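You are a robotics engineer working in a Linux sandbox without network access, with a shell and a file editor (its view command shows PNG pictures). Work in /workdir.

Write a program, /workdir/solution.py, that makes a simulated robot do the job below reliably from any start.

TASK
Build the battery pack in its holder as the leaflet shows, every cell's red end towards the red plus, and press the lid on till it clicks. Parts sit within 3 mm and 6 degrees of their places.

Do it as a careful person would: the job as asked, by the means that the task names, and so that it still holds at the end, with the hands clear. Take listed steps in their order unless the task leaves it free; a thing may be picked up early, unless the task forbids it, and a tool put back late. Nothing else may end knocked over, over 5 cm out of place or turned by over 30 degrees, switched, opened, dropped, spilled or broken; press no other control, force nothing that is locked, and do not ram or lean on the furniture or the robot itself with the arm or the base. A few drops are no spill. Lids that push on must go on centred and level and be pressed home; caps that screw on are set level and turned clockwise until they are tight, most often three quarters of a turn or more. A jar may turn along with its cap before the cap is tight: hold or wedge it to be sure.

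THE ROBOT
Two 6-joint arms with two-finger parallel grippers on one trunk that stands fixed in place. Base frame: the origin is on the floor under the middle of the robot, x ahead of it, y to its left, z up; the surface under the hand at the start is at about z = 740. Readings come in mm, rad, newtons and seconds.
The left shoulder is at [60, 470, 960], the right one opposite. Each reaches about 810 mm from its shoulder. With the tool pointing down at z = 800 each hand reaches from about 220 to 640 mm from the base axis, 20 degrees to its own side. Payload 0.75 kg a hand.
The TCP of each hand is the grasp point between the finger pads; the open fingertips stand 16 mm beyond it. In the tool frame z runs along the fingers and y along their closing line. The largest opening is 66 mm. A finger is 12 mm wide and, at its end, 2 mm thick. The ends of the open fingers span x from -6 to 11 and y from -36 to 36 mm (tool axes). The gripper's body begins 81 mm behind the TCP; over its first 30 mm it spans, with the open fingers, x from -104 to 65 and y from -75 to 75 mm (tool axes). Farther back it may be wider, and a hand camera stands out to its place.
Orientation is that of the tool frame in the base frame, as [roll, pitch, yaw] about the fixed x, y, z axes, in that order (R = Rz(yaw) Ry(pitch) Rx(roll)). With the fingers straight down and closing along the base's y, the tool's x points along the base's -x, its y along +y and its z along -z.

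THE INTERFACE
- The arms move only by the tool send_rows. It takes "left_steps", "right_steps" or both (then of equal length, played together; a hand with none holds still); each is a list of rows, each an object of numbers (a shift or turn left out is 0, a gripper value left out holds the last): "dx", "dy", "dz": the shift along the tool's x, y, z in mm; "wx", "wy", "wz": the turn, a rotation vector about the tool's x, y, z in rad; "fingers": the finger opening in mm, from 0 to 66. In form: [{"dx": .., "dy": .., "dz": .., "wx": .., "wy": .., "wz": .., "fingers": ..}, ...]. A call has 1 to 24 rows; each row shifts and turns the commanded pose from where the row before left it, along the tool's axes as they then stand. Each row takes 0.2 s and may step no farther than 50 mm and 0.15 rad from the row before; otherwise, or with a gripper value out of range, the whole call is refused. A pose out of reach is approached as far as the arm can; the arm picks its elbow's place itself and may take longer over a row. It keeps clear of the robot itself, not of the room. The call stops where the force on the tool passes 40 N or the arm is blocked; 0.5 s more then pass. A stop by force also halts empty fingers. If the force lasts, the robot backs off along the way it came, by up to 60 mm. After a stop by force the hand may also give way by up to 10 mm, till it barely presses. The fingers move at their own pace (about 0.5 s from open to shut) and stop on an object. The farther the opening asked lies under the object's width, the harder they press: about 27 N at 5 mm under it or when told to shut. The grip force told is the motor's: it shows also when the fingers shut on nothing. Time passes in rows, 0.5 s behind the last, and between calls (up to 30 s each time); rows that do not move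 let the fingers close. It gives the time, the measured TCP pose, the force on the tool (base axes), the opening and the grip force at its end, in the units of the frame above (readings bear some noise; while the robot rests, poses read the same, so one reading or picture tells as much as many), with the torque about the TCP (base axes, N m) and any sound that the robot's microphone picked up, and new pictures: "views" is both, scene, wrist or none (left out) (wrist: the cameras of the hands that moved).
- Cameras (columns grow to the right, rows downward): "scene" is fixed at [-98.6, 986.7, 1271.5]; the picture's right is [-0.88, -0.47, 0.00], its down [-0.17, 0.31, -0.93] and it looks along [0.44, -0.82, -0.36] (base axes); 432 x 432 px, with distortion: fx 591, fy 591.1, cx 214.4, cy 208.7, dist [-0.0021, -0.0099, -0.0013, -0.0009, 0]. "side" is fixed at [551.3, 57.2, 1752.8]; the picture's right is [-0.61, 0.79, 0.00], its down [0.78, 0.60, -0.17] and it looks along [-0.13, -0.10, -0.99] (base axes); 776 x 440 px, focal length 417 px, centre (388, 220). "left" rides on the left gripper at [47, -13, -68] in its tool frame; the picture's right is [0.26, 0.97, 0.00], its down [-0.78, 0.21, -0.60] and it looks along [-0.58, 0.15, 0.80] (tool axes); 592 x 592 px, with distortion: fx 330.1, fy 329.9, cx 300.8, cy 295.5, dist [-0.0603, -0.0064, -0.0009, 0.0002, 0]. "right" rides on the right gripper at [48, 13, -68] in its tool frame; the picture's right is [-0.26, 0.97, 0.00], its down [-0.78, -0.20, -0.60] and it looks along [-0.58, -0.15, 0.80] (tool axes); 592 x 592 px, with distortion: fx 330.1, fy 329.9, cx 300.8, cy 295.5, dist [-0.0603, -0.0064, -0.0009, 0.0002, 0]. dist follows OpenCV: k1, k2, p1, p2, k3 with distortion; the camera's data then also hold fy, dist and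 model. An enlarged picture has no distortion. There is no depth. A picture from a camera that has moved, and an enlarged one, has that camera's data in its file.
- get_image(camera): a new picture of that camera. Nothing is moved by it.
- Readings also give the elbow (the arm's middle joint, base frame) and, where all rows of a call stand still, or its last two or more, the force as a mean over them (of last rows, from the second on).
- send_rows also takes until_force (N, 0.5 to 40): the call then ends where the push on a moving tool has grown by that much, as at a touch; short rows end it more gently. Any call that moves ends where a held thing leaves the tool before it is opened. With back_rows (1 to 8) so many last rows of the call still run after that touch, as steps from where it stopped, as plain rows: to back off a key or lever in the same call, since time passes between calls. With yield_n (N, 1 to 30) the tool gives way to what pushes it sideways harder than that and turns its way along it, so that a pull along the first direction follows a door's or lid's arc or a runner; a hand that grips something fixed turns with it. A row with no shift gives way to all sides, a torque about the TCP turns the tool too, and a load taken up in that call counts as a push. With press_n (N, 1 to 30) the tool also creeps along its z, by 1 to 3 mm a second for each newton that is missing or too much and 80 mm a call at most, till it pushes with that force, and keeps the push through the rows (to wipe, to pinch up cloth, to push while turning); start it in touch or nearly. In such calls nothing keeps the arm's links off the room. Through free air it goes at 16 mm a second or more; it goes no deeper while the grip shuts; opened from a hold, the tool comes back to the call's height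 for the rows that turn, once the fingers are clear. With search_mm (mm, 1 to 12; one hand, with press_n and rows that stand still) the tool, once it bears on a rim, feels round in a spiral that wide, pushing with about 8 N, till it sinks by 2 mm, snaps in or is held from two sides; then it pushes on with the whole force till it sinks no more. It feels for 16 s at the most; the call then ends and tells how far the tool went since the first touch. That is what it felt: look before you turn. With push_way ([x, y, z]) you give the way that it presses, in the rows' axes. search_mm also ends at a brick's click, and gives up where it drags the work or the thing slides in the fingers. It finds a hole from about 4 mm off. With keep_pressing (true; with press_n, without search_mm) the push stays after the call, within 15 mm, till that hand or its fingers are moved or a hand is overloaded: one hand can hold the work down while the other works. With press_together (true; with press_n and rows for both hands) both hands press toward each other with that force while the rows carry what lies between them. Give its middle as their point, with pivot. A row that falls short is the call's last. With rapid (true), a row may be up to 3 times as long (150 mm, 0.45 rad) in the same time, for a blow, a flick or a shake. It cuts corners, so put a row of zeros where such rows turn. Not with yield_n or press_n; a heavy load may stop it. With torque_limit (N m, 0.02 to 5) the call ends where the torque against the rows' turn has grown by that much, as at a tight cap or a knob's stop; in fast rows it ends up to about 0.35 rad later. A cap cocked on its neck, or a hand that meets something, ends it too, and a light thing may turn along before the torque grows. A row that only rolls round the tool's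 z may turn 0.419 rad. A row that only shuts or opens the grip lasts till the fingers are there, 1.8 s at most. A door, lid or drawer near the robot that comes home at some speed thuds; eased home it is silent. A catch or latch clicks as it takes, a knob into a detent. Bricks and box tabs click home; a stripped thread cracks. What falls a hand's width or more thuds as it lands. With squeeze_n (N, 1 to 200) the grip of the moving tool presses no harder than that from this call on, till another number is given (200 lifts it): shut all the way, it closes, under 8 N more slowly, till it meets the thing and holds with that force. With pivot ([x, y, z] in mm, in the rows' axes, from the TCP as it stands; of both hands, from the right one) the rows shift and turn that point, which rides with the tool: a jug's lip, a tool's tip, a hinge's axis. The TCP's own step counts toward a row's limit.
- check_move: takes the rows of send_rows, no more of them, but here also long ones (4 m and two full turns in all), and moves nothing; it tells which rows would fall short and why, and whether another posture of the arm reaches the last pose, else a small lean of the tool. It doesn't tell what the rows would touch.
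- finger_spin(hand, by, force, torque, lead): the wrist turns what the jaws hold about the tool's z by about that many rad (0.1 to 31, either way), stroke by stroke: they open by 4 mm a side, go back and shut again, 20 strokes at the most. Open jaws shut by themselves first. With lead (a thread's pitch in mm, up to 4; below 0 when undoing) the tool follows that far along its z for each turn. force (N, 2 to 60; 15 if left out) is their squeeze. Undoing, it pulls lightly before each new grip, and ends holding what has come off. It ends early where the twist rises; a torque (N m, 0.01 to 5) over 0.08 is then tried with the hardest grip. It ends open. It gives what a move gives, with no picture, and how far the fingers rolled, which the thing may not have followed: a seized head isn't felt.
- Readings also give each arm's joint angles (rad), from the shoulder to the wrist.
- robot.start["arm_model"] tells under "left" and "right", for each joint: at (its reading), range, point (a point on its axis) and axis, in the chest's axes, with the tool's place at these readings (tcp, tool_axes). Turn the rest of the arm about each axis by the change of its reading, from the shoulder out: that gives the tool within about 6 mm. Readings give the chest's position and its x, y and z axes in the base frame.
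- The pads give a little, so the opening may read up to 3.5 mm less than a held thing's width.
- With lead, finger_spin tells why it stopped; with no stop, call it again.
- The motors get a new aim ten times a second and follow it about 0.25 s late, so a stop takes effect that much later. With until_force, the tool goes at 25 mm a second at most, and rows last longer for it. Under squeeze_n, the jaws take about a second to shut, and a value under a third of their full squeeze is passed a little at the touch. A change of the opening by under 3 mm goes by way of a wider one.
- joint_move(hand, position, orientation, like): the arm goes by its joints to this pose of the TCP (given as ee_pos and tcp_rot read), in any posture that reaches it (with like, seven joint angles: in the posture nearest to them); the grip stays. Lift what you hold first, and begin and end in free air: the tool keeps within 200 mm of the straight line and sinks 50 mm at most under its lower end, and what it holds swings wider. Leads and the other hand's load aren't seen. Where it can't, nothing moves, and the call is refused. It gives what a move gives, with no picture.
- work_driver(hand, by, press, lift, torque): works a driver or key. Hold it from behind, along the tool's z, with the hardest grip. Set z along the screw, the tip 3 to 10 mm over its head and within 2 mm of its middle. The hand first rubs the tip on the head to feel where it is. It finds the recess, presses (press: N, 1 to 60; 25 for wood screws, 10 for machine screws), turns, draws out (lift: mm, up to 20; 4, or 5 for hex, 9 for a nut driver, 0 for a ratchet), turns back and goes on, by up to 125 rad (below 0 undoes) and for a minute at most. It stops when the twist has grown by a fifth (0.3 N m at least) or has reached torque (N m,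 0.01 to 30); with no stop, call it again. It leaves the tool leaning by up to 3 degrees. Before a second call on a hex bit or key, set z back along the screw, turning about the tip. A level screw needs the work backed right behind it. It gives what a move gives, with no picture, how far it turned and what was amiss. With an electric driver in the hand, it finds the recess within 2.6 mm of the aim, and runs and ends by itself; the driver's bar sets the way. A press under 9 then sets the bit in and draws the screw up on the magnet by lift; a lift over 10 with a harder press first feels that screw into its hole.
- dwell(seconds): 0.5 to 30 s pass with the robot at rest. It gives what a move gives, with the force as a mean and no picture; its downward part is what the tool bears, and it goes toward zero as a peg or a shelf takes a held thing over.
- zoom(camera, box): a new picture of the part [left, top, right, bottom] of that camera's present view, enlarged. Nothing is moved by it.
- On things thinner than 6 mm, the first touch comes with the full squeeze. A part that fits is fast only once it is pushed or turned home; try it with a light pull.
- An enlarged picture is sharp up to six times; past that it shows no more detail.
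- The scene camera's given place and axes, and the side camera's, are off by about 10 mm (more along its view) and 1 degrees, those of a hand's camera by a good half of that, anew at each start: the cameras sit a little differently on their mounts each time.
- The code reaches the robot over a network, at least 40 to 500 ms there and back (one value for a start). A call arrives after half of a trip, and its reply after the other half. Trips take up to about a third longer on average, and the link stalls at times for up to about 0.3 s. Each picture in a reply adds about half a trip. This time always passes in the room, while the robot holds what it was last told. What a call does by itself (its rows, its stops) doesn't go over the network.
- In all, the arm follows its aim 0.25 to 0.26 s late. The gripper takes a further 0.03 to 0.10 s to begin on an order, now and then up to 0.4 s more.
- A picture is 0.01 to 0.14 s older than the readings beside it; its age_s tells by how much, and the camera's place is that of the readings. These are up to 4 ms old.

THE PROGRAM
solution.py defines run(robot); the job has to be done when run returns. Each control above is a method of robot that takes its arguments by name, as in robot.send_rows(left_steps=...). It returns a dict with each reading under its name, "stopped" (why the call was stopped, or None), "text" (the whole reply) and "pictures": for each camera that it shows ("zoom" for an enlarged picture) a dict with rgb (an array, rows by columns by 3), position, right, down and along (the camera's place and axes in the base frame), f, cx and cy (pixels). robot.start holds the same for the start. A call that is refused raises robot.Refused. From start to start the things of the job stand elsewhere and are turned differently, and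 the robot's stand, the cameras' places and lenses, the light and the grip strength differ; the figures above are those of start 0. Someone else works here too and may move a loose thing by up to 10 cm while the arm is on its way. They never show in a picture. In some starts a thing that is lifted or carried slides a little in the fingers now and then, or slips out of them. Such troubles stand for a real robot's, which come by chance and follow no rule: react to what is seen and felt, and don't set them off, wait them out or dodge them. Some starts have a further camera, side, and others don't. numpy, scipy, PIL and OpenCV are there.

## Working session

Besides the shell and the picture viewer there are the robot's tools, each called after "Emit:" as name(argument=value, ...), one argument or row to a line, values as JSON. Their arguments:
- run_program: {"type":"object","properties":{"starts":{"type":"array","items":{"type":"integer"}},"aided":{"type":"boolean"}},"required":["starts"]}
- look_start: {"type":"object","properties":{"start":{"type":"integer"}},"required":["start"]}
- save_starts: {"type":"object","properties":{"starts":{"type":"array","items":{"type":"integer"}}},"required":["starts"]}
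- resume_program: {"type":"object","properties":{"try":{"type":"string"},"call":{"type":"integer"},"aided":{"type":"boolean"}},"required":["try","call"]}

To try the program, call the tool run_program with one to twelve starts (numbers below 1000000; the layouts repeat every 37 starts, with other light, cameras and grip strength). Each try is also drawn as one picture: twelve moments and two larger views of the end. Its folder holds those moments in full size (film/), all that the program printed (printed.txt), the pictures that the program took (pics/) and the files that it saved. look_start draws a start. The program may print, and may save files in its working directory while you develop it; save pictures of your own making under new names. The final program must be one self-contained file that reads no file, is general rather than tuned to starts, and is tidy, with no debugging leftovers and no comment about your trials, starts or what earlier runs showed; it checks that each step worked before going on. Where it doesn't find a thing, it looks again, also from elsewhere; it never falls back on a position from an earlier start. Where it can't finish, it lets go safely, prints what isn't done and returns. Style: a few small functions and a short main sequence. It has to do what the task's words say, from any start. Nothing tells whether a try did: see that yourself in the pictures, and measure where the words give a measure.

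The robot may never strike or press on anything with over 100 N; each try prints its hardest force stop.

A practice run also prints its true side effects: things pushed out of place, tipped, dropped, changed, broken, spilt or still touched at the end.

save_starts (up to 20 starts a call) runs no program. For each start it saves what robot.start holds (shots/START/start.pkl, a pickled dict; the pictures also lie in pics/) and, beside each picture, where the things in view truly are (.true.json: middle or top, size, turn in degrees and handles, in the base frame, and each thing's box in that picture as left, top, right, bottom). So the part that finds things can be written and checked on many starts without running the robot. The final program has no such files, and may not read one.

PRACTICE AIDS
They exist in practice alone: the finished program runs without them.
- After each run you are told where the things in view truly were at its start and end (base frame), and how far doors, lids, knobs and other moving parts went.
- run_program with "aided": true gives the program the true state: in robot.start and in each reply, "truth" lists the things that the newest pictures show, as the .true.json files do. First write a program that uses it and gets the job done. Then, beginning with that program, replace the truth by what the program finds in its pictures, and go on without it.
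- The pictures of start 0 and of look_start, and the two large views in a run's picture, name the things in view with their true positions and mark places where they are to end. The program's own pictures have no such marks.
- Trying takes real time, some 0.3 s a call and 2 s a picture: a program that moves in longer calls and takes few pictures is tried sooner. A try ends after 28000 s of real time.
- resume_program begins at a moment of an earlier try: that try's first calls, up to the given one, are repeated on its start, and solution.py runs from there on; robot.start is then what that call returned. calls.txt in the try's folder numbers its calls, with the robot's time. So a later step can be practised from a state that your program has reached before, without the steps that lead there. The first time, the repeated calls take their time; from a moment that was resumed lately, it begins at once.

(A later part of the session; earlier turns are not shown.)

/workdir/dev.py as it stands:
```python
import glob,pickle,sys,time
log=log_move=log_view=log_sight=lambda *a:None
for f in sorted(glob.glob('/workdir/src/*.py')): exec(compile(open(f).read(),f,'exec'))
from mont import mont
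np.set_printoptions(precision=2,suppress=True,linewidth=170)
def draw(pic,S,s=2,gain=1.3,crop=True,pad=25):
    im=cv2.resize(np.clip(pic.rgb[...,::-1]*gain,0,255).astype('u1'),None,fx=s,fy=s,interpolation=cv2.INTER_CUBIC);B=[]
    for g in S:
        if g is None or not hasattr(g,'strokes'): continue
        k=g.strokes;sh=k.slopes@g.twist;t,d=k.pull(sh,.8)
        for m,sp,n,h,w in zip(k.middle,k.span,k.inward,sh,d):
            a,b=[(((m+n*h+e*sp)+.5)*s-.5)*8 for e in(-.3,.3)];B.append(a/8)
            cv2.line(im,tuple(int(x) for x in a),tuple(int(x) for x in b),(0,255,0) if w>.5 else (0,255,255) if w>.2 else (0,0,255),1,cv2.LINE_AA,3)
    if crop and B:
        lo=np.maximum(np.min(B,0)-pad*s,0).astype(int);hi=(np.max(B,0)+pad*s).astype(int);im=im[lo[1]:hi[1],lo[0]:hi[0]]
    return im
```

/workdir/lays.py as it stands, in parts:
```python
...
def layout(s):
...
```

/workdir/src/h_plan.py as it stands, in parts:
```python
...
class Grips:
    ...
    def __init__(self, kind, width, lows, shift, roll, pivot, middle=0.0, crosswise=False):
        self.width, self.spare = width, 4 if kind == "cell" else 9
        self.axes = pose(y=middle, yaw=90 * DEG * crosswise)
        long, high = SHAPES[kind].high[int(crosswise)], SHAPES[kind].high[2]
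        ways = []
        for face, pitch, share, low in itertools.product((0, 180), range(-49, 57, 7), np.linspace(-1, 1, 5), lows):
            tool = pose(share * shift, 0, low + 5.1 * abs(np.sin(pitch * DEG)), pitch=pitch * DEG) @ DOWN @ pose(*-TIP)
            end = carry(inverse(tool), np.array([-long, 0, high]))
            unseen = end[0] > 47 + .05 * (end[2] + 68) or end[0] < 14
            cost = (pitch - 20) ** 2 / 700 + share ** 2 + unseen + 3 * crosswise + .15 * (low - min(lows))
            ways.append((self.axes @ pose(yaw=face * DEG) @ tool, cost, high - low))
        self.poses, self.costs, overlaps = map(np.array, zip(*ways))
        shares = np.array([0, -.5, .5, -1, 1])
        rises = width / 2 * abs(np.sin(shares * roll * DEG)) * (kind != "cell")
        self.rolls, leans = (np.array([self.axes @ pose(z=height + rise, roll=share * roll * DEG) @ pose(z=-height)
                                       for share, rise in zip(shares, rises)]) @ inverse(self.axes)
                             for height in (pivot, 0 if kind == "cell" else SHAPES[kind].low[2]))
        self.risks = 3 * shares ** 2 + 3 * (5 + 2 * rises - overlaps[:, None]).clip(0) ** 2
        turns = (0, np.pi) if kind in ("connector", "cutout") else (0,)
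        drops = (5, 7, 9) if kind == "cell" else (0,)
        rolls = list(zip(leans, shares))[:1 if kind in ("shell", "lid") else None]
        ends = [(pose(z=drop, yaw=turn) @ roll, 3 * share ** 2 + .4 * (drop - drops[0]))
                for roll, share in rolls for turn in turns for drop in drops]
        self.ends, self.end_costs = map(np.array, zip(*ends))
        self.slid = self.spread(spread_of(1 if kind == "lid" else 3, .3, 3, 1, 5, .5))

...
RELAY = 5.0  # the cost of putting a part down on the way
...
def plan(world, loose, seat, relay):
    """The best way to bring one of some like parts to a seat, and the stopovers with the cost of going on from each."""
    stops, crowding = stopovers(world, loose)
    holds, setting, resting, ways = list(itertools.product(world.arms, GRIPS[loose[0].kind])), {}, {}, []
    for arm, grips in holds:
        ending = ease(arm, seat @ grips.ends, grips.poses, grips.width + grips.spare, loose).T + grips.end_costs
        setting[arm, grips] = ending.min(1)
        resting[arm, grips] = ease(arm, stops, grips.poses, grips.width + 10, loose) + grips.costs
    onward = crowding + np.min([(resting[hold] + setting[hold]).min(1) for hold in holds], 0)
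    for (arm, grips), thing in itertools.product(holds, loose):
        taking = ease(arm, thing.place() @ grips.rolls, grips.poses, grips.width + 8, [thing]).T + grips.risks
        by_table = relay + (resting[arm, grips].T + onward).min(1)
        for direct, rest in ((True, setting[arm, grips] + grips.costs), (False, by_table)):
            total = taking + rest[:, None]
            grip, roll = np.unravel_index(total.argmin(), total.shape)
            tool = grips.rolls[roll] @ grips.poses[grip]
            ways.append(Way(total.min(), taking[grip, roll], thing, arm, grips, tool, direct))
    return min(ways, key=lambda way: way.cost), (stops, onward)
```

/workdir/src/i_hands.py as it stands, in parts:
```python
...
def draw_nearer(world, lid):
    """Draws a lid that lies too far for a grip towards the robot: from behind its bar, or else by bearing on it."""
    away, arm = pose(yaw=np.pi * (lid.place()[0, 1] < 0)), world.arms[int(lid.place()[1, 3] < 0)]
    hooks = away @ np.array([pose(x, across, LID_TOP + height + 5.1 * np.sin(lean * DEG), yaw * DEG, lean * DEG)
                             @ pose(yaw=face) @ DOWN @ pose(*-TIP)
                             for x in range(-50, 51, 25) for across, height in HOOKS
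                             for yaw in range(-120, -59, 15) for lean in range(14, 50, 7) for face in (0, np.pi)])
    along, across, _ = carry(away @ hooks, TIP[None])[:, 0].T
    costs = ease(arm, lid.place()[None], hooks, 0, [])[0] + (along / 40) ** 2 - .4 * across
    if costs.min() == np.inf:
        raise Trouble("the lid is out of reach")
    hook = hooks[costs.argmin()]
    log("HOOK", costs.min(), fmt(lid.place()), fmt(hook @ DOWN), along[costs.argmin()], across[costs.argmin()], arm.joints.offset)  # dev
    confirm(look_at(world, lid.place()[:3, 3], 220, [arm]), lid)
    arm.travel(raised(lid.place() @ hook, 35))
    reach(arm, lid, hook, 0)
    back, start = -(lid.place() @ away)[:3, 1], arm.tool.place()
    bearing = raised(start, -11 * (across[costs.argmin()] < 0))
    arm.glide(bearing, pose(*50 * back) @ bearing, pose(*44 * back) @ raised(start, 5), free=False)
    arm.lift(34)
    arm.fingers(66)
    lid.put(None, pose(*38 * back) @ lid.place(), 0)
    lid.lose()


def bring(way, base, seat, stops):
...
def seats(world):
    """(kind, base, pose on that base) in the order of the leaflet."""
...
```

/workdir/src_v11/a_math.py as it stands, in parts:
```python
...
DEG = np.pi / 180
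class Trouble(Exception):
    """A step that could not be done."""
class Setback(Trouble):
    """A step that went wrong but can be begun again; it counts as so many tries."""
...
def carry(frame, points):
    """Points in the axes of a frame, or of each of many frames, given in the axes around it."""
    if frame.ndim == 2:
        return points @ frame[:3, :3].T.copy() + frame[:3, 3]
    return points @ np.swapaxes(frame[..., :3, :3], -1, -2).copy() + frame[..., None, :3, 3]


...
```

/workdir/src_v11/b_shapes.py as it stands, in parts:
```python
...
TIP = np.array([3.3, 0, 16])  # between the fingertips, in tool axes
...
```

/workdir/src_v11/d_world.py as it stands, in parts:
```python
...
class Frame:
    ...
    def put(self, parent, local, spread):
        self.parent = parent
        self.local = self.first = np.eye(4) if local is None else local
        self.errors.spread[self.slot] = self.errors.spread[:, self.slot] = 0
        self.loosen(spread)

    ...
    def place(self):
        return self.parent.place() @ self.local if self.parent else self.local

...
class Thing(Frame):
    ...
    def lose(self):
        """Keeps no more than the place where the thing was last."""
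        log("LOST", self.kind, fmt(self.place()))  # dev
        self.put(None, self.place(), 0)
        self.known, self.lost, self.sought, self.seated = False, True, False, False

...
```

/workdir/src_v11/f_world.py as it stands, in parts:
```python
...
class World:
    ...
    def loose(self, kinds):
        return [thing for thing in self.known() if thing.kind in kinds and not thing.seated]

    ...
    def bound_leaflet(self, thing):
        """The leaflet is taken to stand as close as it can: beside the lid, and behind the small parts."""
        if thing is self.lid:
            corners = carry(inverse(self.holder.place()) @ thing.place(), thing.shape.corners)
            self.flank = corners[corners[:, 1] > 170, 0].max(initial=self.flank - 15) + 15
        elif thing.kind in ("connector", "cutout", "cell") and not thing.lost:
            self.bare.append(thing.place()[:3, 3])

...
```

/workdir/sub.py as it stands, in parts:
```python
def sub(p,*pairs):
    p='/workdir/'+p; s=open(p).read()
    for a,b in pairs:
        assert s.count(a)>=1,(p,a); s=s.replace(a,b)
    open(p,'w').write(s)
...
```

```bash
cd /workdir; cat > e2.py <<'E'
from sub import sub
sub('src/i_hands.py',
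('''        raise Trouble("the lid is out of reach")
''','''        lid.lose()
        raise Setback("the lid is out of reach", 3)
'''))
E
python e2.py; cat > d19.py <<'E'
from lays import *
from multiprocessing import Pool
def f(s):
    w=layout(s); [w.bound_leaflet(t) for t in w.things]; o=[]
    for k,(kind,base,local) in enumerate(seats(w)):
        if k>7: break
        t=w.loose([kind])[0]
        if k>5:
            way,_=plan(w,[t],base.place()@local,RELAY); tip=carry(way.grip,TIP); z=way.grip[:3,2]
            o.append('%s %.0f%s%s w%d low %.1f lean %.0f'%(kind[:3],way.cost,way.arm.name[0],'' if way.direct else '*',way.grips.width,tip[2]-5.1*np.hypot(*z[:2]),np.arccos(-z[2])/DEG))
        t.put(base,local,0); t.seated=True
    return '%d '%s+' | '.join(o)
for l in Pool(2).imap(f,range(37)):
    if '*' in l: print(l)
E
time python d19.py; sed -n 1,60p src/d_world.py | grep -n "class Setback" -B6 -A8
```

```text
0 con 7l* w18 low -4.0 lean 21 | cut 8l* w10 low -3.5 lean 21
1 con 9l w18 low -1.0 lean 35 | cut 13l* w10 low -3.5 lean 14
2 con 9l w18 low -4.0 lean 35 | cut 21l* w10 low 0.2 lean 40
3 con 7l* w18 low -4.0 lean 21 | cut 7r w10 low 2.3 lean 35
5 con 21l* w30 low -2.5 lean 35 | cut 12l* w10 low -3.5 lean 21
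9 con 7l* w18 low -4.0 lean 21 | cut 8l* w10 low -3.5 lean 28
11 con 7l* w18 low -4.0 lean 14 | cut 10r w10 low -0.0 lean 29
13 con 7l* w18 low -4.0 lean 21 | cut 8l* w10 low -3.5 lean 21
15 con 7r w18 low 0.4 lean 36 | cut 8l* w10 low -3.5 lean 28
16 con 7l* w18 low -4.0 lean 21 | cut 8l* w10 low -3.5 lean 21
22 con 7l* w18 low -4.0 lean 21 | cut 8l* w10 low -3.5 lean 21
25 con 6r w18 low -2.6 lean 36 | cut 8l* w10 low -3.5 lean 21
26 con 4l w18 low -4.0 lean 35 | cut 8l* w10 low -3.5 lean 14
27 con 5r w18 low 0.4 lean 36 | cut 8l* w10 low -3.5 lean 21
28 con 4r w18 low -2.9 lean 12 | cut 7l* w10 low -3.5 lean 28
29 con 7l* w18 low -4.0 lean 21 | cut 8l* w10 low -3.5 lean 21
33 con 8l* w18 low -4.0 lean 21 | cut 6r w10 low 2.3 lean 21
35 con 7l* w18 low -4.0 lean 21 | cut 8l* w10 low -3.5 lean 21
real	3m11.311s
user	5m23.131s
sys	0m51.503s
```

```bash
cd /workdir; cat > e2.py <<'E'
from sub import sub
sub('src/h_plan.py',
(''' + 3 * crosswise + .15 * (low - min(lows))
''',''' + 3 * crosswise
'''),
('''        self.poses, self.costs, overlaps = map(np.array, zip(*ways))
''','''        self.poses, self.costs, overlaps = map(np.array, zip(*ways))
        self.shallow = .15 * (overlaps.max() - overlaps)  # on the way to the table, a deep grip is the safer one
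'''),
('''        by_table = relay + (resting''','''        by_table = relay + grips.shallow + (resting'''))
E
python e2.py; diff -r src src_v11; sed -i 's/range(37)/[0,26]/; s/if .\*. in l: print/print/' d19.py; time python d19.py; FROM=17 timeout 60 python mock2.py 33 32; ./mk.sh; python -c "import solution"; rm -rf __pycache__; awk 'length>120' solution.py | wc -l; grep -n "log(\|# dev" solution.py | head; rm -rf src_v12; cp -r src src_v12
```

```text
diff -r src/h_plan.py src_v11/h_plan.py
25d24
<         self.shallow = .15 * (overlaps.max() - overlaps)  # on the way to the table, a deep grip is the safer one
102c101
<         by_table = relay + grips.shallow + (resting[arm, grips].T + onward).min(1)
---
>         by_table = relay + (resting[arm, grips].T + onward).min(1)
diff -r src/i_hands.py src_v11/i_hands.py
10,11d9
< # Where the fingertips may draw on the lid: how far behind its middle, and how high over its top.
< HOOKS = ((26, 2.5), (20, 2.5), (16, 4.5), (-24, 2.5), (-36, 2.5))
215c213
<     """Draws a lid that lies too far for a grip towards the robot: from behind its bar, or else by bearing on it."""
---
>     """Hooks the bar of a lid that lies too far for a grip, and draws it towards the robot."""
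219c217
<                              for x in range(-50, 51, 25) for across, height in HOOKS
---
>                              for x in range(-50, 51, 25) for across, height in ((26, 2.5), (20, 2.5), (16, 4.5))
221,222c219,220
<     along, across, _ = carry(away @ hooks, TIP[None])[:, 0].T
<     costs = ease(arm, lid.place()[None], hooks, 0, [])[0] + (along / 40) ** 2 - .4 * across
---
>     tips = carry(hooks, TIP[None])[:, 0]
>     costs = ease(arm, lid.place()[None], hooks, 0, [])[0] + (tips[:, 0] / 40) ** 2 - .3 * abs(tips[:, 1])
224,225c222
<         lid.lose()
<         raise Setback("the lid is out of reach", 3)
---
>         raise Trouble("the lid is out of reach")
227c224
<     log("HOOK", costs.min(), fmt(lid.place()), fmt(hook @ DOWN), along[costs.argmin()], across[costs.argmin()], arm.joints.offset)  # dev
---
>     log("HOOK", costs.min(), fmt(lid.place()), fmt(hook @ DOWN), tips[costs.argmin()])  # dev
232,233c229
<     bearing = raised(start, -11 * (across[costs.argmin()] < 0))
<     arm.glide(bearing, pose(*50 * back) @ bearing, pose(*44 * back) @ raised(start, 5), free=False)
---
>     arm.glide(pose(*50 * back) @ start, pose(*44 * back) @ raised(start, 5), free=False)
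0 con 7l* w18 low -4.0 lean 21 | cut 7l* w10 low -3.5 lean 21
26 con 4l w18 low 2.3 lean 28 | cut 7l* w10 low -3.5 lean 14
33 (559,-60) liinfl hook-5 li22l* li4r calls 66 over 0.10
32 (509,-112) liinfl hook-5 liinfl hook-9 li11l* li2r calls 87 over 0.05
0
295:        return np.log(total) * (5 if look == "light" else -5)
297:        return 14 * (blue - red) - 5 * np.log(.8 * np.median(total) / total).clip(0)
301:        return 5 * np.log(rgb[..., 2] + 15)
real	0m14.515s
user	0m19.628s
sys	0m4.140s
```

Emit:
run_program(
  starts=[298,329,296,302,305,307,312,315,317,321,324,328],
)

```text
start 298: the program ran to its end; ended at 1694 s after 1167 calls; force stops 0; side effects: none; picture: runs/040_start298/film.png
truly, at the start (base frame, mm): grey pack shell middle [405.0, 79.0, 746.0], turned -97.0 degrees; nickel contact plate middle [487.0, 361.0, 755.0], turned -84.0 degrees; nickel contact plate middle [491.0, 322.0, 755.0], turned -84.0 degrees; nickel contact plate middle [496.0, 282.0, 755.0], turned -84.0 degrees; nickel contact plate middle [500.0, 242.0, 755.0], turned -84.0 degrees; green guard board middle [548.0, 308.0, 755.0], turned -84.0 degrees; blue pack connector middle [391.0, 323.0, 749.0], turned 59.0 degrees; white thermal cutout middle [648.0, 54.0, 748.0], turned 107.0 degrees; lithium cell middle [446.0, -173.0, 755.0], turned -88.0 degrees; lithium cell middle [449.0, -257.0, 755.0], turned 92.0 degrees; lithium cell middle [484.0, -172.0, 755.0], turned -88.0 degrees; lithium cell middle [487.0, -256.0, 755.0], turned -88.0 degrees; lithium cell middle [522.0, -171.0, 755.0], turned 92.0 degrees; lithium cell middle [525.0, -255.0, 755.0], turned -88.0 degrees; lithium cell middle [560.0, -170.0, 755.0], turned 92.0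 degrees; lithium cell middle [563.0, -254.0, 755.0], turned -88.0 degrees
truly, at the end (base frame, mm): grey pack shell middle [559.0, 40.0, 754.0], turned -90.0 degrees; nickel contact plate middle [545.0, -64.0, 760.0], turned -90.0 degrees; nickel contact plate middle [545.0, 5.0, 760.0], turned -90.0 degrees; nickel contact plate middle [545.0, 74.0, 760.0], turned -90.0 degrees; nickel contact plate middle [545.0, 143.0, 760.0], turned -90.0 degrees; green guard board middle [589.0, 80.0, 760.0], turned -90.0 degrees; blue pack connector middle [589.0, -7.0, 760.0], turned 90.0 degrees; white thermal cutout middle [589.0, -48.0, 759.0], turned 90.0 degrees; lithium cell middle [545.0, 109.0, 760.0], turned -90.0 degrees; lithium cell middle [567.0, 108.0, 760.0], turned -90.0 degrees; lithium cell middle [567.0, 39.0, 760.0], turned -90.0 degrees; lithium cell middle [545.0, 39.0, 760.0], turned -90.0 degrees; lithium cell middle [545.0, -29.0, 760.0], turned -90.0 degrees; lithium cell middle [522.0, 108.0, 760.0], turned -90.0 degrees; lithium cell middle [523.0, -29.0, 760.0], turned -90.0 degrees; lithium cell middle [522.0, 40.0, 760.0], turned -90.0 degrees
The pack is built and its lid has clicked.

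start 329: the program ran to its end; ended at 1653 s after 1118 calls; force stops 0; side effects: none; picture: runs/040_start329/film.png
truly, at the start (base frame, mm): grey pack shell middle [409.0, -61.0, 746.0], turned -114.0 degrees; nickel contact plate middle [549.0, 278.0, 755.0], turned -95.0 degrees; nickel contact plate middle [546.0, 238.0, 755.0], turned -95.0 degrees; nickel contact plate middle [542.0, 198.0, 755.0], turned -95.0 degrees; nickel contact plate middle [538.0, 158.0, 755.0], turned -95.0 degrees; green guard board middle [598.0, 213.0, 755.0], turned -95.0 degrees; blue pack connector middle [440.0, 249.0, 749.0], turned -8.0 degrees; white thermal cutout middle [357.0, 99.0, 748.0], turned 50.0 degrees; lithium cell middle [407.0, -266.0, 755.0], turned -89.0 degrees; lithium cell middle [408.0, -350.0, 755.0], turned 91.0 degrees; lithium cell middle [445.0, -266.0, 755.0], turned -89.0 degrees; lithium cell middle [446.0, -350.0, 755.0], turned -89.0 degrees; lithium cell middle [483.0, -265.0, 755.0], turned 91.0 degrees; lithium cell middle [484.0, -349.0, 755.0], turned -89.0 degrees; lithium cell middle [521.0, -265.0, 755.0], turned 91.0 degrees; lithium cell middle [522.0, -349.0, 755.0], turned -89.0 degrees
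truly, at the end (base frame, mm): grey pack shell middle [559.0, -60.0, 754.0], turned -90.0 degrees; nickel contact plate middle [545.0, -94.0, 760.0], turned -90.0 degrees; nickel contact plate middle [544.0, -163.0, 760.0], turned -90.0 degrees; nickel contact plate middle [545.0, -25.0, 760.0], turned -91.0 degrees; nickel contact plate middle [545.0, 44.0, 760.0], turned -91.0 degrees; green guard board middle [589.0, -20.0, 760.0], turned -90.0 degrees; blue pack connector middle [589.0, -106.0, 760.0], turned 90.0 degrees; white thermal cutout middle [588.0, -147.0, 759.0], turned 90.0 degrees; lithium cell middle [545.0, -128.0, 760.0], turned -90.0 degrees; lithium cell middle [567.0, 9.0, 760.0], turned -90.0 degrees; lithium cell middle [567.0, -128.0, 760.0], turned -90.0 degrees; lithium cell middle [523.0, -128.0, 760.0], turned -90.0 degrees; lithium cell middle [567.0, -59.0, 760.0], turned -90.0 degrees; lithium cell middle [523.0, 9.0, 760.0], turned -90.0 degrees; lithium cell middle [545.0, 9.0, 760.0], turned -90.0 degrees; lithium cell middle [522.0, -59.0, 760.0], turned -90.0 degrees
Trying again: the lid is not in the hand
The pack is built and its lid has clicked.

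start 296: the program ran to its end; ended at 1363 s after 1007 calls; force stops 2, the hardest at 45 N; side effects: none; picture: runs/040_start296/film.png
truly, at the start (base frame, mm): grey pack shell middle [347.0, -3.0, 746.0], turned -85.0 degrees; nickel contact plate middle [454.0, 308.0, 755.0], turned -89.0 degrees; nickel contact plate middle [455.0, 268.0, 755.0], turned -89.0 degrees; nickel contact plate middle [456.0, 228.0, 755.0], turned -89.0 degrees; nickel contact plate middle [456.0, 188.0, 755.0], turned -89.0 degrees; green guard board middle [510.0, 249.0, 755.0], turned -89.0 degrees; blue pack connector middle [358.0, 233.0, 749.0], turned 56.0 degrees; white thermal cutout middle [383.0, 326.0, 748.0], turned -137.0 degrees; lithium cell middle [413.0, -246.0, 755.0], turned -85.0 degrees; lithium cell middle [420.0, -330.0, 755.0], turned 95.0 degrees; lithium cell middle [450.0, -242.0, 755.0], turned -85.0 degrees; lithium cell middle [458.0, -326.0, 755.0], turned -85.0 degrees; lithium cell middle [488.0, -239.0, 755.0], turned 95.0 degrees; lithium cell middle [496.0, -323.0, 755.0], turned -85.0 degrees; lithium cell middle [526.0, -235.0, 755.0], turned 95.0 degrees; lithium cell middle [534.0, -319.0, 755.0], turned -85.0 degrees
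truly, at the end (base frame, mm): grey pack shell middle [509.0, -10.0, 754.0], turned -90.0 degrees; nickel contact plate middle [495.0, -113.0, 760.0], turned -90.0 degrees; nickel contact plate middle [495.0, -44.0, 760.0], turned -90.0 degrees; nickel contact plate middle [494.0, 25.0, 760.0], turned -89.0 degrees; nickel contact plate middle [494.0, 94.0, 760.0], turned -90.0 degrees; green guard board middle [538.0, 31.0, 760.0], turned -90.0 degrees; blue pack connector middle [539.0, -56.0, 760.0], turned 90.0 degrees; white thermal cutout middle [539.0, -97.0, 759.0], turned -89.0 degrees; lithium cell middle [472.0, 59.0, 760.0], turned -90.0 degrees; lithium cell middle [516.0, 59.0, 760.0], turned -90.0 degrees; lithium cell middle [494.0, -9.0, 760.0], turned -90.0 degrees; lithium cell middle [472.0, -78.0, 760.0], turned -90.0 degrees; lithium cell middle [517.0, -9.0, 760.0], turned -90.0 degrees; lithium cell middle [495.0, -78.0, 760.0], turned -90.0 degrees; lithium cell middle [494.0, 60.0, 760.0], turned -90.0 degrees; lithium cell middle [472.0, -9.0, 760.0], turned -90.0 degrees
Trying again: the cell is not in the hand
The pack is built and its lid has clicked.

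start 302: the program ran to its end; ended at 1764 s after 1295 calls; force stops 0; side effects: none; picture: runs/040_start302/film.png
truly, at the start (base frame, mm): grey pack shell middle [357.0, 49.0, 746.0], turned -99.0 degrees; nickel contact plate middle [425.0, 365.0, 755.0], turned -81.0 degrees; nickel contact plate middle [431.0, 325.0, 755.0], turned -81.0 degrees; nickel contact plate middle [438.0, 286.0, 755.0], turned -81.0 degrees; nickel contact plate middle [444.0, 246.0, 755.0], turned -81.0 degrees; green guard board middle [489.0, 314.0, 755.0], turned -81.0 degrees; blue pack connector middle [617.0, 203.0, 749.0], turned 62.0 degrees; white thermal cutout middle [539.0, 230.0, 748.0], turned -115.0 degrees; lithium cell middle [446.0, -181.0, 755.0], turned -82.0 degrees; lithium cell middle [458.0, -264.0, 755.0], turned 98.0 degrees; lithium cell middle [484.0, -176.0, 755.0], turned -82.0 degrees; lithium cell middle [496.0, -259.0, 755.0], turned -82.0 degrees; lithium cell middle [521.0, -170.0, 755.0], turned 98.0 degrees; lithium cell middle [534.0, -253.0, 755.0], turned -82.0 degrees; lithium cell middle [559.0, -165.0, 755.0], turned 98.0 degrees; lithium cell middle [571.0, -248.0, 755.0], turned -82.0 degrees
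truly, at the end (base frame, mm): grey pack shell middle [509.0, 39.0, 754.0], turned -90.0 degrees; nickel contact plate middle [495.0, -64.0, 760.0], turned -90.0 degrees; nickel contact plate middle [495.0, 5.0, 760.0], turned -89.0 degrees; nickel contact plate middle [495.0, 74.0, 760.0], turned -90.0 degrees; nickel contact plate middle [495.0, 143.0, 760.0], turned -90.0 degrees; green guard board middle [539.0, 79.0, 760.0], turned -90.0 degrees; blue pack connector middle [538.0, -7.0, 760.0], turned -90.0 degrees; white thermal cutout middle [538.0, -49.0, 759.0], turned -90.0 degrees; lithium cell middle [516.0, 39.0, 760.0], turned -90.0 degrees; lithium cell middle [517.0, 108.0, 760.0], turned -90.0 degrees; lithium cell middle [517.0, -29.0, 760.0], turned -90.0 degrees; lithium cell middle [495.0, 108.0, 760.0], turned -90.0 degrees; lithium cell middle [472.0, 39.0, 760.0], turned -90.0 degrees; lithium cell middle [495.0, -30.0, 760.0], turned -90.0 degrees; lithium cell middle [472.0, -30.0, 760.0], turned -90.0 degrees; lithium cell middle [472.0, 108.0, 760.0], turned -90.0 degrees
Trying again: the fingers closed on more than the connector
The pack is built and its lid has clicked.

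start 305: the program ran to its end; ended at 1424 s after 1001 calls; force stops 1, the hardest at 40 N; side effects: none; picture: runs/040_start305/film.png
truly, at the start (base frame, mm): grey pack shell middle [302.0, -63.0, 746.0], turned -85.0 degrees; nickel contact plate middle [358.0, 247.0, 755.0], turned -84.0 degrees; nickel contact plate middle [363.0, 207.0, 755.0], turned -84.0 degrees; nickel contact plate middle [367.0, 167.0, 755.0], turned -84.0 degrees; nickel contact plate middle [371.0, 128.0, 755.0], turned -84.0 degrees; green guard board middle [419.0, 193.0, 755.0], turned -84.0 degrees; blue pack connector middle [496.0, 141.0, 749.0], turned -88.0 degrees; white thermal cutout middle [272.0, 285.0, 748.0], turned 64.0 degrees; lithium cell middle [334.0, -243.0, 755.0], turned -105.0 degrees; lithium cell middle [313.0, -324.0, 755.0], turned 75.0 degrees; lithium cell middle [371.0, -253.0, 755.0], turned -105.0 degrees; lithium cell middle [349.0, -334.0, 755.0], turned -105.0 degrees; lithium cell middle [408.0, -263.0, 755.0], turned 75.0 degrees; lithium cell middle [386.0, -344.0, 755.0], turned -105.0 degrees; lithium cell middle [445.0, -272.0, 755.0], turned 75.0 degrees; lithium cell middle [423.0, -354.0, 755.0], turned -105.0 degrees
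truly, at the end (base frame, mm): grey pack shell middle [459.0, -60.0, 754.0], turned -90.0 degrees; nickel contact plate middle [445.0, -163.0, 760.0], turned -90.0 degrees; nickel contact plate middle [445.0, -94.0, 760.0], turned -90.0 degrees; nickel contact plate middle [445.0, 44.0, 760.0], turned -90.0 degrees; nickel contact plate middle [445.0, -25.0, 760.0], turned -90.0 degrees; green guard board middle [489.0, -20.0, 760.0], turned -90.0 degrees; blue pack connector middle [489.0, -105.0, 760.0], turned -90.0 degrees; white thermal cutout middle [489.0, -147.0, 759.0], turned 90.0 degrees; lithium cell middle [422.0, 9.0, 760.0], turned -90.0 degrees; lithium cell middle [467.0, 10.0, 760.0], turned -90.0 degrees; lithium cell middle [466.0, -128.0, 760.0], turned -90.0 degrees; lithium cell middle [423.0, -128.0, 760.0], turned -90.0 degrees; lithium cell middle [467.0, -59.0, 760.0], turned -90.0 degrees; lithium cell middle [422.0, -59.0, 760.0], turned -90.0 degrees; lithium cell middle [445.0, 10.0, 760.0], turned -90.0 degrees; lithium cell middle [444.0, -128.0, 760.0], turned -90.0 degrees
The pack is built and its lid has clicked.

start 307: the program ran to its end; ended at 1418 s after 997 calls; force stops 0; side effects: none; picture: runs/040_start307/film.png
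truly, at the start (base frame, mm): grey pack shell middle [302.0, -128.0, 746.0], turned -88.0 degrees; nickel contact plate middle [373.0, 249.0, 755.0], turned -97.0 degrees; nickel contact plate middle [368.0, 209.0, 755.0], turned -97.0 degrees; nickel contact plate middle [363.0, 170.0, 755.0], turned -97.0 degrees; nickel contact plate middle [359.0, 130.0, 755.0], turned -97.0 degrees; green guard board middle [420.0, 183.0, 755.0], turned -97.0 degrees; blue pack connector middle [491.0, 166.0, 749.0], turned 169.0 degrees; white thermal cutout middle [259.0, 129.0, 748.0], turned 84.0 degrees; lithium cell middle [427.0, -283.0, 755.0], turned -85.0 degrees; lithium cell middle [435.0, -367.0, 755.0], turned 95.0 degrees; lithium cell middle [465.0, -280.0, 755.0], turned -85.0 degrees; lithium cell middle [473.0, -363.0, 755.0], turned -85.0 degrees; lithium cell middle [503.0, -276.0, 755.0], turned 95.0 degrees; lithium cell middle [511.0, -360.0, 755.0], turned -85.0 degrees; lithium cell middle [541.0, -273.0, 755.0], turned 95.0 degrees; lithium cell middle [548.0, -357.0, 755.0], turned -85.0 degrees
truly, at the end (base frame, mm): grey pack shell middle [459.0, -60.0, 754.0], turned -90.0 degrees; nickel contact plate middle [445.0, -26.0, 760.0], turned -89.0 degrees; nickel contact plate middle [445.0, -95.0, 760.0], turned -90.0 degrees; nickel contact plate middle [445.0, 43.0, 760.0], turned -90.0 degrees; nickel contact plate middle [445.0, -164.0, 760.0], turned -90.0 degrees; green guard board middle [489.0, -21.0, 760.0], turned -90.0 degrees; blue pack connector middle [489.0, -106.0, 760.0], turned 90.0 degrees; white thermal cutout middle [489.0, -148.0, 759.0], turned 90.0 degrees; lithium cell middle [422.0, 8.0, 760.0], turned -90.0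 degrees; lithium cell middle [467.0, 9.0, 760.0], turned -90.0 degrees; lithium cell middle [467.0, -60.0, 760.0], turned -90.0 degrees; lithium cell middle [445.0, -129.0, 760.0], turned -90.0 degrees; lithium cell middle [467.0, -129.0, 760.0], turned -90.0 degrees; lithium cell middle [444.0, -60.0, 760.0], turned -90.0 degrees; lithium cell middle [445.0, 9.0, 760.0], turned -90.0 degrees; lithium cell middle [422.0, -61.0, 760.0], turned -90.0 degrees
The pack is built and its lid has clicked.

start 312: the program ran to its end; ended at 1713 s after 1011 calls; force stops 0; side effects: none; picture: runs/040_start312/film.png
truly, at the start (base frame, mm): grey pack shell middle [347.0, -28.0, 746.0], turned 82.0 degrees; nickel contact plate middle [450.0, 313.0, 755.0], turned -93.0 degrees; nickel contact plate middle [448.0, 273.0, 755.0], turned -93.0 degrees; nickel contact plate middle [447.0, 233.0, 755.0], turned -93.0 degrees; nickel contact plate middle [445.0, 193.0, 755.0], turned -93.0 degrees; green guard board middle [502.0, 250.0, 755.0], turned -93.0 degrees; blue pack connector middle [333.0, 338.0, 749.0], turned 177.0 degrees; white thermal cutout middle [586.0, 305.0, 748.0], turned -44.0 degrees; lithium cell middle [426.0, -222.0, 755.0], turned -88.0 degrees; lithium cell middle [429.0, -306.0, 755.0], turned 92.0 degrees; lithium cell middle [464.0, -221.0, 755.0], turned -88.0 degrees; lithium cell middle [467.0, -305.0, 755.0], turned -88.0 degrees; lithium cell middle [502.0, -219.0, 755.0], turned 92.0 degrees; lithium cell middle [505.0, -303.0, 755.0], turned -88.0 degrees; lithium cell middle [539.0, -218.0, 755.0], turned 92.0 degrees; lithium cell middle [543.0, -302.0, 755.0], turned -88.0 degrees
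truly, at the end (base frame, mm): grey pack shell middle [509.0, -10.0, 754.0], turned -90.0 degrees; nickel contact plate middle [495.0, -114.0, 760.0], turned -90.0 degrees; nickel contact plate middle [494.0, -45.0, 760.0], turned -90.0 degrees; nickel contact plate middle [495.0, 24.0, 760.0], turned -89.0 degrees; nickel contact plate middle [495.0, 93.0, 760.0], turned -90.0 degrees; green guard board middle [539.0, 29.0, 760.0], turned -90.0 degrees; blue pack connector middle [539.0, -56.0, 760.0], turned -89.0 degrees; white thermal cutout middle [539.0, -99.0, 759.0], turned -90.0 degrees; lithium cell middle [517.0, -79.0, 760.0], turned -90.0 degrees; lithium cell middle [517.0, 59.0, 760.0], turned -90.0 degrees; lithium cell middle [517.0, -10.0, 760.0], turned -90.0 degrees; lithium cell middle [495.0, -79.0, 760.0], turned -90.0 degrees; lithium cell middle [494.0, 58.0, 760.0], turned -90.0 degrees; lithium cell middle [473.0, -11.0, 760.0], turned -90.0 degrees; lithium cell middle [473.0, 58.0, 760.0], turned -90.0 degrees; lithium cell middle [472.0, -79.0, 760.0], turned -90.0 degrees
The pack is built and its lid has clicked.

start 315: the program ran to its end; ended at 1339 s after 922 calls; force stops 0; side effects: none; picture: runs/040_start315/film.png
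truly, at the start (base frame, mm): grey pack shell middle [301.0, 2.0, 746.0], turned -95.0 degrees; nickel contact plate middle [486.0, 292.0, 755.0], turned -90.0 degrees; nickel contact plate middle [487.0, 252.0, 755.0], turned -90.0 degrees; nickel contact plate middle [487.0, 212.0, 755.0], turned -90.0 degrees; nickel contact plate middle [487.0, 172.0, 755.0], turned -90.0 degrees; green guard board middle [542.0, 233.0, 755.0], turned -90.0 degrees; blue pack connector middle [360.0, 188.0, 749.0], turned -66.0 degrees; white thermal cutout middle [306.0, 262.0, 748.0], turned -17.0 degrees; lithium cell middle [280.0, -231.0, 755.0], turned -85.0 degrees; lithium cell middle [288.0, -315.0, 755.0], turned 95.0 degrees; lithium cell middle [318.0, -227.0, 755.0], turned -85.0 degrees; lithium cell middle [326.0, -311.0, 755.0], turned -85.0 degrees; lithium cell middle [356.0, -224.0, 755.0], turned 95.0 degrees; lithium cell middle [364.0, -307.0, 755.0], turned -85.0 degrees; lithium cell middle [394.0, -220.0, 755.0], turned 95.0 degrees; lithium cell middle [402.0, -304.0, 755.0], turned -85.0 degrees
truly, at the end (base frame, mm): grey pack shell middle [459.0, -9.0, 754.0], turned -90.0 degrees; nickel contact plate middle [444.0, -113.0, 760.0], turned -90.0 degrees; nickel contact plate middle [445.0, -44.0, 760.0], turned -90.0 degrees; nickel contact plate middle [445.0, 25.0, 760.0], turned -90.0 degrees; nickel contact plate middle [445.0, 94.0, 760.0], turned -90.0 degrees; green guard board middle [489.0, 30.0, 760.0], turned -90.0 degrees; blue pack connector middle [489.0, -55.0, 760.0], turned 90.0 degrees; white thermal cutout middle [488.0, -97.0, 759.0], turned 90.0 degrees; lithium cell middle [422.0, 59.0, 760.0], turned -90.0 degrees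; lithium cell middle [445.0, 60.0, 760.0], turned -90.0 degrees; lithium cell middle [445.0, -9.0, 760.0], turned -90.0 degrees; lithium cell middle [422.0, -79.0, 760.0], turned -90.0 degrees; lithium cell middle [467.0, -78.0, 760.0], turned -90.0 degrees; lithium cell middle [422.0, -9.0, 760.0], turned -90.0 degrees; lithium cell middle [467.0, 60.0, 760.0], turned -90.0 degrees; lithium cell middle [445.0, -78.0, 760.0], turned -90.0 degrees
The pack is built and its lid has clicked.

start 317: the program ran to its end; ended at 1577 s after 948 calls; force stops 0; side effects: none; picture: runs/040_start317/film.png
truly, at the start (base frame, mm): grey pack shell middle [322.0, 24.0, 746.0], turned -91.0 degrees; nickel contact plate middle [323.0, 349.0, 755.0], turned -89.0 degrees; nickel contact plate middle [324.0, 309.0, 755.0], turned -89.0 degrees; nickel contact plate middle [325.0, 269.0, 755.0], turned -89.0 degrees; nickel contact plate middle [326.0, 229.0, 755.0], turned -89.0 degrees; green guard board middle [379.0, 291.0, 755.0], turned -89.0 degrees; blue pack connector middle [427.0, 322.0, 749.0], turned -6.0 degrees; white thermal cutout middle [282.0, 179.0, 748.0], turned 147.0 degrees; lithium cell middle [390.0, -170.0, 755.0], turned -97.0 degrees; lithium cell middle [380.0, -253.0, 755.0], turned 83.0 degrees; lithium cell middle [428.0, -174.0, 755.0], turned -97.0 degrees; lithium cell middle [418.0, -258.0, 755.0], turned -97.0 degrees; lithium cell middle [466.0, -179.0, 755.0], turned 83.0 degrees; lithium cell middle [456.0, -262.0, 755.0], turned -97.0 degrees; lithium cell middle [503.0, -183.0, 755.0], turned 83.0 degrees; lithium cell middle [493.0, -267.0, 755.0], turned -97.0 degrees
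truly, at the end (base frame, mm): grey pack shell middle [459.0, 39.0, 754.0], turned -90.0 degrees; nickel contact plate middle [445.0, -64.0, 760.0], turned -90.0 degrees; nickel contact plate middle [445.0, 5.0, 760.0], turned -90.0 degrees; nickel contact plate middle [444.0, 74.0, 760.0], turned -90.0 degrees; nickel contact plate middle [445.0, 143.0, 760.0], turned -90.0 degrees; green guard board middle [488.0, 80.0, 760.0], turned -90.0 degrees; white thermal cutout middle [489.0, -49.0, 759.0], turned -90.0 degrees; lithium cell middle [466.0, 39.0, 760.0], turned -90.0 degrees; lithium cell middle [466.0, 108.0, 760.0], turned -90.0 degrees; lithium cell middle [466.0, -30.0, 760.0], turned -90.0 degrees; lithium cell middle [423.0, 108.0, 760.0], turned -90.0 degrees; lithium cell middle [444.0, 109.0, 760.0], turned -90.0 degrees; lithium cell middle [444.0, -30.0, 760.0], turned -90.0 degrees; lithium cell middle [445.0, 40.0, 760.0], turned -90.0 degrees; lithium cell middle [423.0, -30.0, 760.0], turned -90.0 degrees; lithium cell middle [423.0, 40.0, 760.0], turned -90.0 degrees
Trying again: the lid is no longer where it was
The pack is built and its lid has clicked.

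start 321: the program ran to its end; ended at 1822 s after 1178 calls; force stops 0; side effects: none; picture: runs/040_start321/film.png
truly, at the start (base frame, mm): grey pack shell middle [350.0, -46.0, 746.0], turned -91.0 degrees; nickel contact plate middle [457.0, 259.0, 755.0], turned -89.0 degrees; nickel contact plate middle [458.0, 219.0, 755.0], turned -89.0 degrees; nickel contact plate middle [458.0, 179.0, 755.0], turned -89.0 degrees; nickel contact plate middle [458.0, 139.0, 755.0], turned -89.0 degrees; green guard board middle [513.0, 199.0, 755.0], turned -89.0 degrees; blue pack connector middle [381.0, 131.0, 749.0], turned -163.0 degrees; white thermal cutout middle [552.0, 199.0, 748.0], turned 89.0 degrees; lithium cell middle [389.0, -254.0, 755.0], turned -98.0 degrees; lithium cell middle [376.0, -337.0, 755.0], turned 82.0 degrees; lithium cell middle [426.0, -259.0, 755.0], turned -98.0 degrees; lithium cell middle [414.0, -343.0, 755.0], turned -98.0 degrees; lithium cell middle [464.0, -265.0, 755.0], turned 82.0 degrees; lithium cell middle [452.0, -348.0, 755.0], turned -98.0 degrees; lithium cell middle [501.0, -270.0, 755.0], turned 82.0 degrees; lithium cell middle [489.0, -354.0, 755.0], turned -98.0 degrees
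truly, at the end (base frame, mm): grey pack shell middle [509.0, -60.0, 754.0], turned -90.0 degrees; nickel contact plate middle [495.0, -94.0, 760.0], turned -90.0 degrees; nickel contact plate middle [495.0, -25.0, 760.0], turned -89.0 degrees; nickel contact plate middle [495.0, -163.0, 760.0], turned -90.0 degrees; nickel contact plate middle [495.0, 44.0, 760.0], turned -90.0 degrees; green guard board middle [539.0, -19.0, 760.0], turned -90.0 degrees; blue pack connector middle [539.0, -105.0, 760.0], turned -90.0 degrees; white thermal cutout middle [539.0, -147.0, 759.0], turned 90.0 degrees; lithium cell middle [494.0, 10.0, 760.0], turned -90.0 degrees; lithium cell middle [516.0, 10.0, 760.0], turned -90.0 degrees; lithium cell middle [517.0, -59.0, 760.0], turned -90.0 degrees; lithium cell middle [473.0, -129.0, 760.0], turned -90.0 degrees; lithium cell middle [517.0, -129.0, 760.0], turned -90.0 degrees; lithium cell middle [473.0, -59.0, 760.0], turned -90.0 degrees; lithium cell middle [494.0, -129.0, 760.0], turned -90.0 degrees; lithium cell middle [472.0, 9.0, 760.0], turned -90.0 degrees
Trying again: the lid is no longer where it was
The pack is built and its lid has clicked.

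start 324: the program ran to its end; ended at 1646 s after 1144 calls; force stops 1, the hardest at 42 N; side effects: none; picture: runs/040_start324/film.png
truly, at the start (base frame, mm): grey pack shell middle [298.0, -102.0, 746.0], turned -89.0 degrees; nickel contact plate middle [403.0, 247.0, 755.0], turned -88.0 degrees; nickel contact plate middle [405.0, 207.0, 755.0], turned -88.0 degrees; nickel contact plate middle [407.0, 167.0, 755.0], turned -88.0 degrees; nickel contact plate middle [409.0, 127.0, 755.0], turned -88.0 degrees; green guard board middle [461.0, 190.0, 755.0], turned -88.0 degrees; blue pack connector middle [283.0, 69.0, 749.0], turned -178.0 degrees; white thermal cutout middle [279.0, 158.0, 748.0], turned -124.0 degrees; lithium cell middle [391.0, -282.0, 755.0], turned -83.0 degrees; lithium cell middle [402.0, -366.0, 755.0], turned 97.0 degrees; lithium cell middle [429.0, -277.0, 755.0], turned -83.0 degrees; lithium cell middle [440.0, -361.0, 755.0], turned -83.0 degrees; lithium cell middle [466.0, -273.0, 755.0], turned 97.0 degrees; lithium cell middle [477.0, -356.0, 755.0], turned -83.0 degrees; lithium cell middle [504.0, -268.0, 755.0], turned 97.0 degrees; lithium cell middle [515.0, -351.0, 755.0], turned -83.0 degrees
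truly, at the end (base frame, mm): grey pack shell middle [459.0, -59.0, 754.0], turned -90.0 degrees; nickel contact plate middle [445.0, -94.0, 760.0], turned -90.0 degrees; nickel contact plate middle [445.0, -163.0, 760.0], turned -90.0 degrees; nickel contact plate middle [444.0, 44.0, 760.0], turned -90.0 degrees; nickel contact plate middle [445.0, -25.0, 760.0], turned -91.0 degrees; green guard board middle [488.0, -20.0, 760.0], turned -90.0 degrees; blue pack connector middle [489.0, -106.0, 760.0], turned 90.0 degrees; white thermal cutout middle [489.0, -148.0, 759.0], turned -90.0 degrees; lithium cell middle [423.0, -129.0, 760.0], turned -90.0 degrees; lithium cell middle [466.0, 9.0, 760.0], turned -90.0 degrees; lithium cell middle [466.0, -129.0, 760.0], turned -90.0 degrees; lithium cell middle [445.0, -129.0, 760.0], turned -90.0 degrees; lithium cell middle [467.0, -60.0, 760.0], turned -90.0 degrees; lithium cell middle [445.0, -60.0, 760.0], turned -90.0 degrees; lithium cell middle [444.0, 10.0, 760.0], turned -90.0 degrees; lithium cell middle [422.0, -60.0, 760.0], turned -90.0 degrees
Trying again: the cell is not in the hand
Trying again: the cell is no longer where it was
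Trying again: the lid is no longer where it was
The pack is built and its lid has clicked.

start 328: the program ran to its end; ended at 1680 s after 1096 calls; force stops 8, the hardest at 40 N; side effects: none; picture: runs/040_start328/film.png
truly, at the start (base frame, mm): grey pack shell middle [364.0, -95.0, 746.0], turned -90.0 degrees; nickel contact plate middle [486.0, 230.0, 755.0], turned -93.0 degrees; nickel contact plate middle [484.0, 190.0, 755.0], turned -93.0 degrees; nickel contact plate middle [481.0, 150.0, 755.0], turned -93.0 degrees; nickel contact plate middle [479.0, 110.0, 755.0], turned -93.0 degrees; green guard board middle [538.0, 167.0, 755.0], turned -93.0 degrees; blue pack connector middle [381.0, 94.0, 749.0], turned 169.0 degrees; white thermal cutout middle [341.0, 58.0, 748.0], turned -93.0 degrees; lithium cell middle [345.0, -292.0, 755.0], turned -100.0 degrees; lithium cell middle [331.0, -375.0, 755.0], turned 80.0 degrees; lithium cell middle [383.0, -299.0, 755.0], turned -100.0 degrees; lithium cell middle [369.0, -382.0, 755.0], turned -100.0 degrees; lithium cell middle [420.0, -305.0, 755.0], turned 80.0 degrees; lithium cell middle [406.0, -388.0, 755.0], turned -99.0 degrees; lithium cell middle [458.0, -311.0, 755.0], turned 80.0 degrees; lithium cell middle [444.0, -394.0, 755.0], turned -99.0 degrees
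truly, at the end (base frame, mm): grey pack shell middle [509.0, -111.0, 754.0], turned -90.0 degrees; nickel contact plate middle [495.0, -76.0, 760.0], turned -90.0 degrees; nickel contact plate middle [495.0, -145.0, 760.0], turned -90.0 degrees; nickel contact plate middle [495.0, -214.0, 760.0], turned -90.0 degrees; nickel contact plate middle [495.0, -7.0, 760.0], turned -90.0 degrees; green guard board middle [539.0, -71.0, 760.0], turned -90.0 degrees; blue pack connector middle [538.0, -156.0, 760.0], turned 90.0 degrees; lithium cell middle [472.0, -111.0, 760.0], turned -90.0 degrees; lithium cell middle [517.0, -42.0, 760.0], turned -90.0 degrees; lithium cell middle [473.0, -41.0, 760.0], turned -90.0 degrees; lithium cell middle [472.0, -179.0, 760.0], turned -90.0 degrees; lithium cell middle [517.0, -110.0, 760.0], turned -90.0 degrees; lithium cell middle [495.0, -179.0, 760.0], turned -90.0 degrees; lithium cell middle [495.0, -41.0, 760.0], turned -90.0 degrees; lithium cell middle [517.0, -179.0, 760.0], turned -90.0 degrees; lithium cell middle [495.0, -110.0, 760.0], turned -90.0 degrees
The pack is built and its lid has clicked.
```

```bash
cd /workdir; cat d12.py; cmp solution.py runs/040_start298/solution.py && echo same; ls runs/040_start298/film
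```

```text
import glob,cv2,numpy as np,json,re,sys
from dev import *
H={223:(559,39),225:(509,-109),226:(559,89),229:(509,39),230:(509,89),234:(459,40),235:(509,-9),237:(459,-60),244:(509,-10),245:(459,-110),252:(459,39),257:(509,-9)}
def ortho(f,c,z):
    d=json.load(open(f[:-4]+'.json')); d=d.get('camera',d) if isinstance(d.get('camera'),dict) else d
    d['rgb']=cv2.imread(f)[...,::-1]; P=Picture(d); C=read_camera(d)
    u,v=np.meshgrid(np.arange(150,-150,-.75),np.arange(85,-85,-.75)); pts=carry(inverse(C),np.stack([c[0]+v,c[1]+u,0*u+z],-1)); px=P.pixels(pts)
    ok=P.shows(px)&(pts[...,2]>20); return (P.colours(px)*ok[...,None]).astype('u1')[...,::-1].copy()
A=[];B=[];S=[]
for s,c in H.items():
    F=sorted(glob.glob(f'runs/033_start{s}/pics/*_[lr]*t.png'),key=lambda f:int(re.search(r'pics/(\d+)',f)[1]))
    best=None
    for f in F[-32:]:
        im=ortho(f,c,765); b,g,r=im.astype(int).transpose(2,0,1); sc=((g-r>35)&(g>70)).sum()+3*((r-g>70)).sum()
        if best is None or sc>best[0]: best=sc,im,f
    for L,im in((A,best[1]),(B,ortho(F[-1],c,772))):
        cv2.putText(im,str(s),(4,18),0,.6,(0,255,255),2); L.append(im)
    e=cv2.imread(sorted(glob.glob(f'runs/033_start{s}/film/11_*.png'))[0]); e=cv2.resize(e,(330,330),interpolation=cv2.INTER_AREA); cv2.putText(e,str(s),(4,18),0,.6,(0,0,255),2); S.append(e)
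for n,L,k in(('a',A,3),('b',B,3),('s',S,4)): cv2.imwrite(f'tmp/end_{n}.png',np.vstack([np.hstack(L[i:i+k]) for i in range(0,12,k)]))
same
00_0s.png
01_55s.png
02_102s.png
03_165s.png
04_275s.png
05_428s.png
06_587s.png
07_804s.png
08_992s.png
09_1223s.png
10_1431s.png
11_1694s.png
```

```bash
cd /workdir; sed -i 's/^H=.*/H={298:(559,40),329:(559,-60),296:(509,-10),302:(509,39),305:(459,-60),307:(459,-60),312:(509,-10),315:(459,-9),317:(459,39),321:(509,-60),324:(459,-59),328:(509,-111)}/; s/033_start/040_start/g; s/F\[-32:\]/F[-48:]/' d12.py; python d12.py; rm -rf __pycache__
```

```text
(no output)
```

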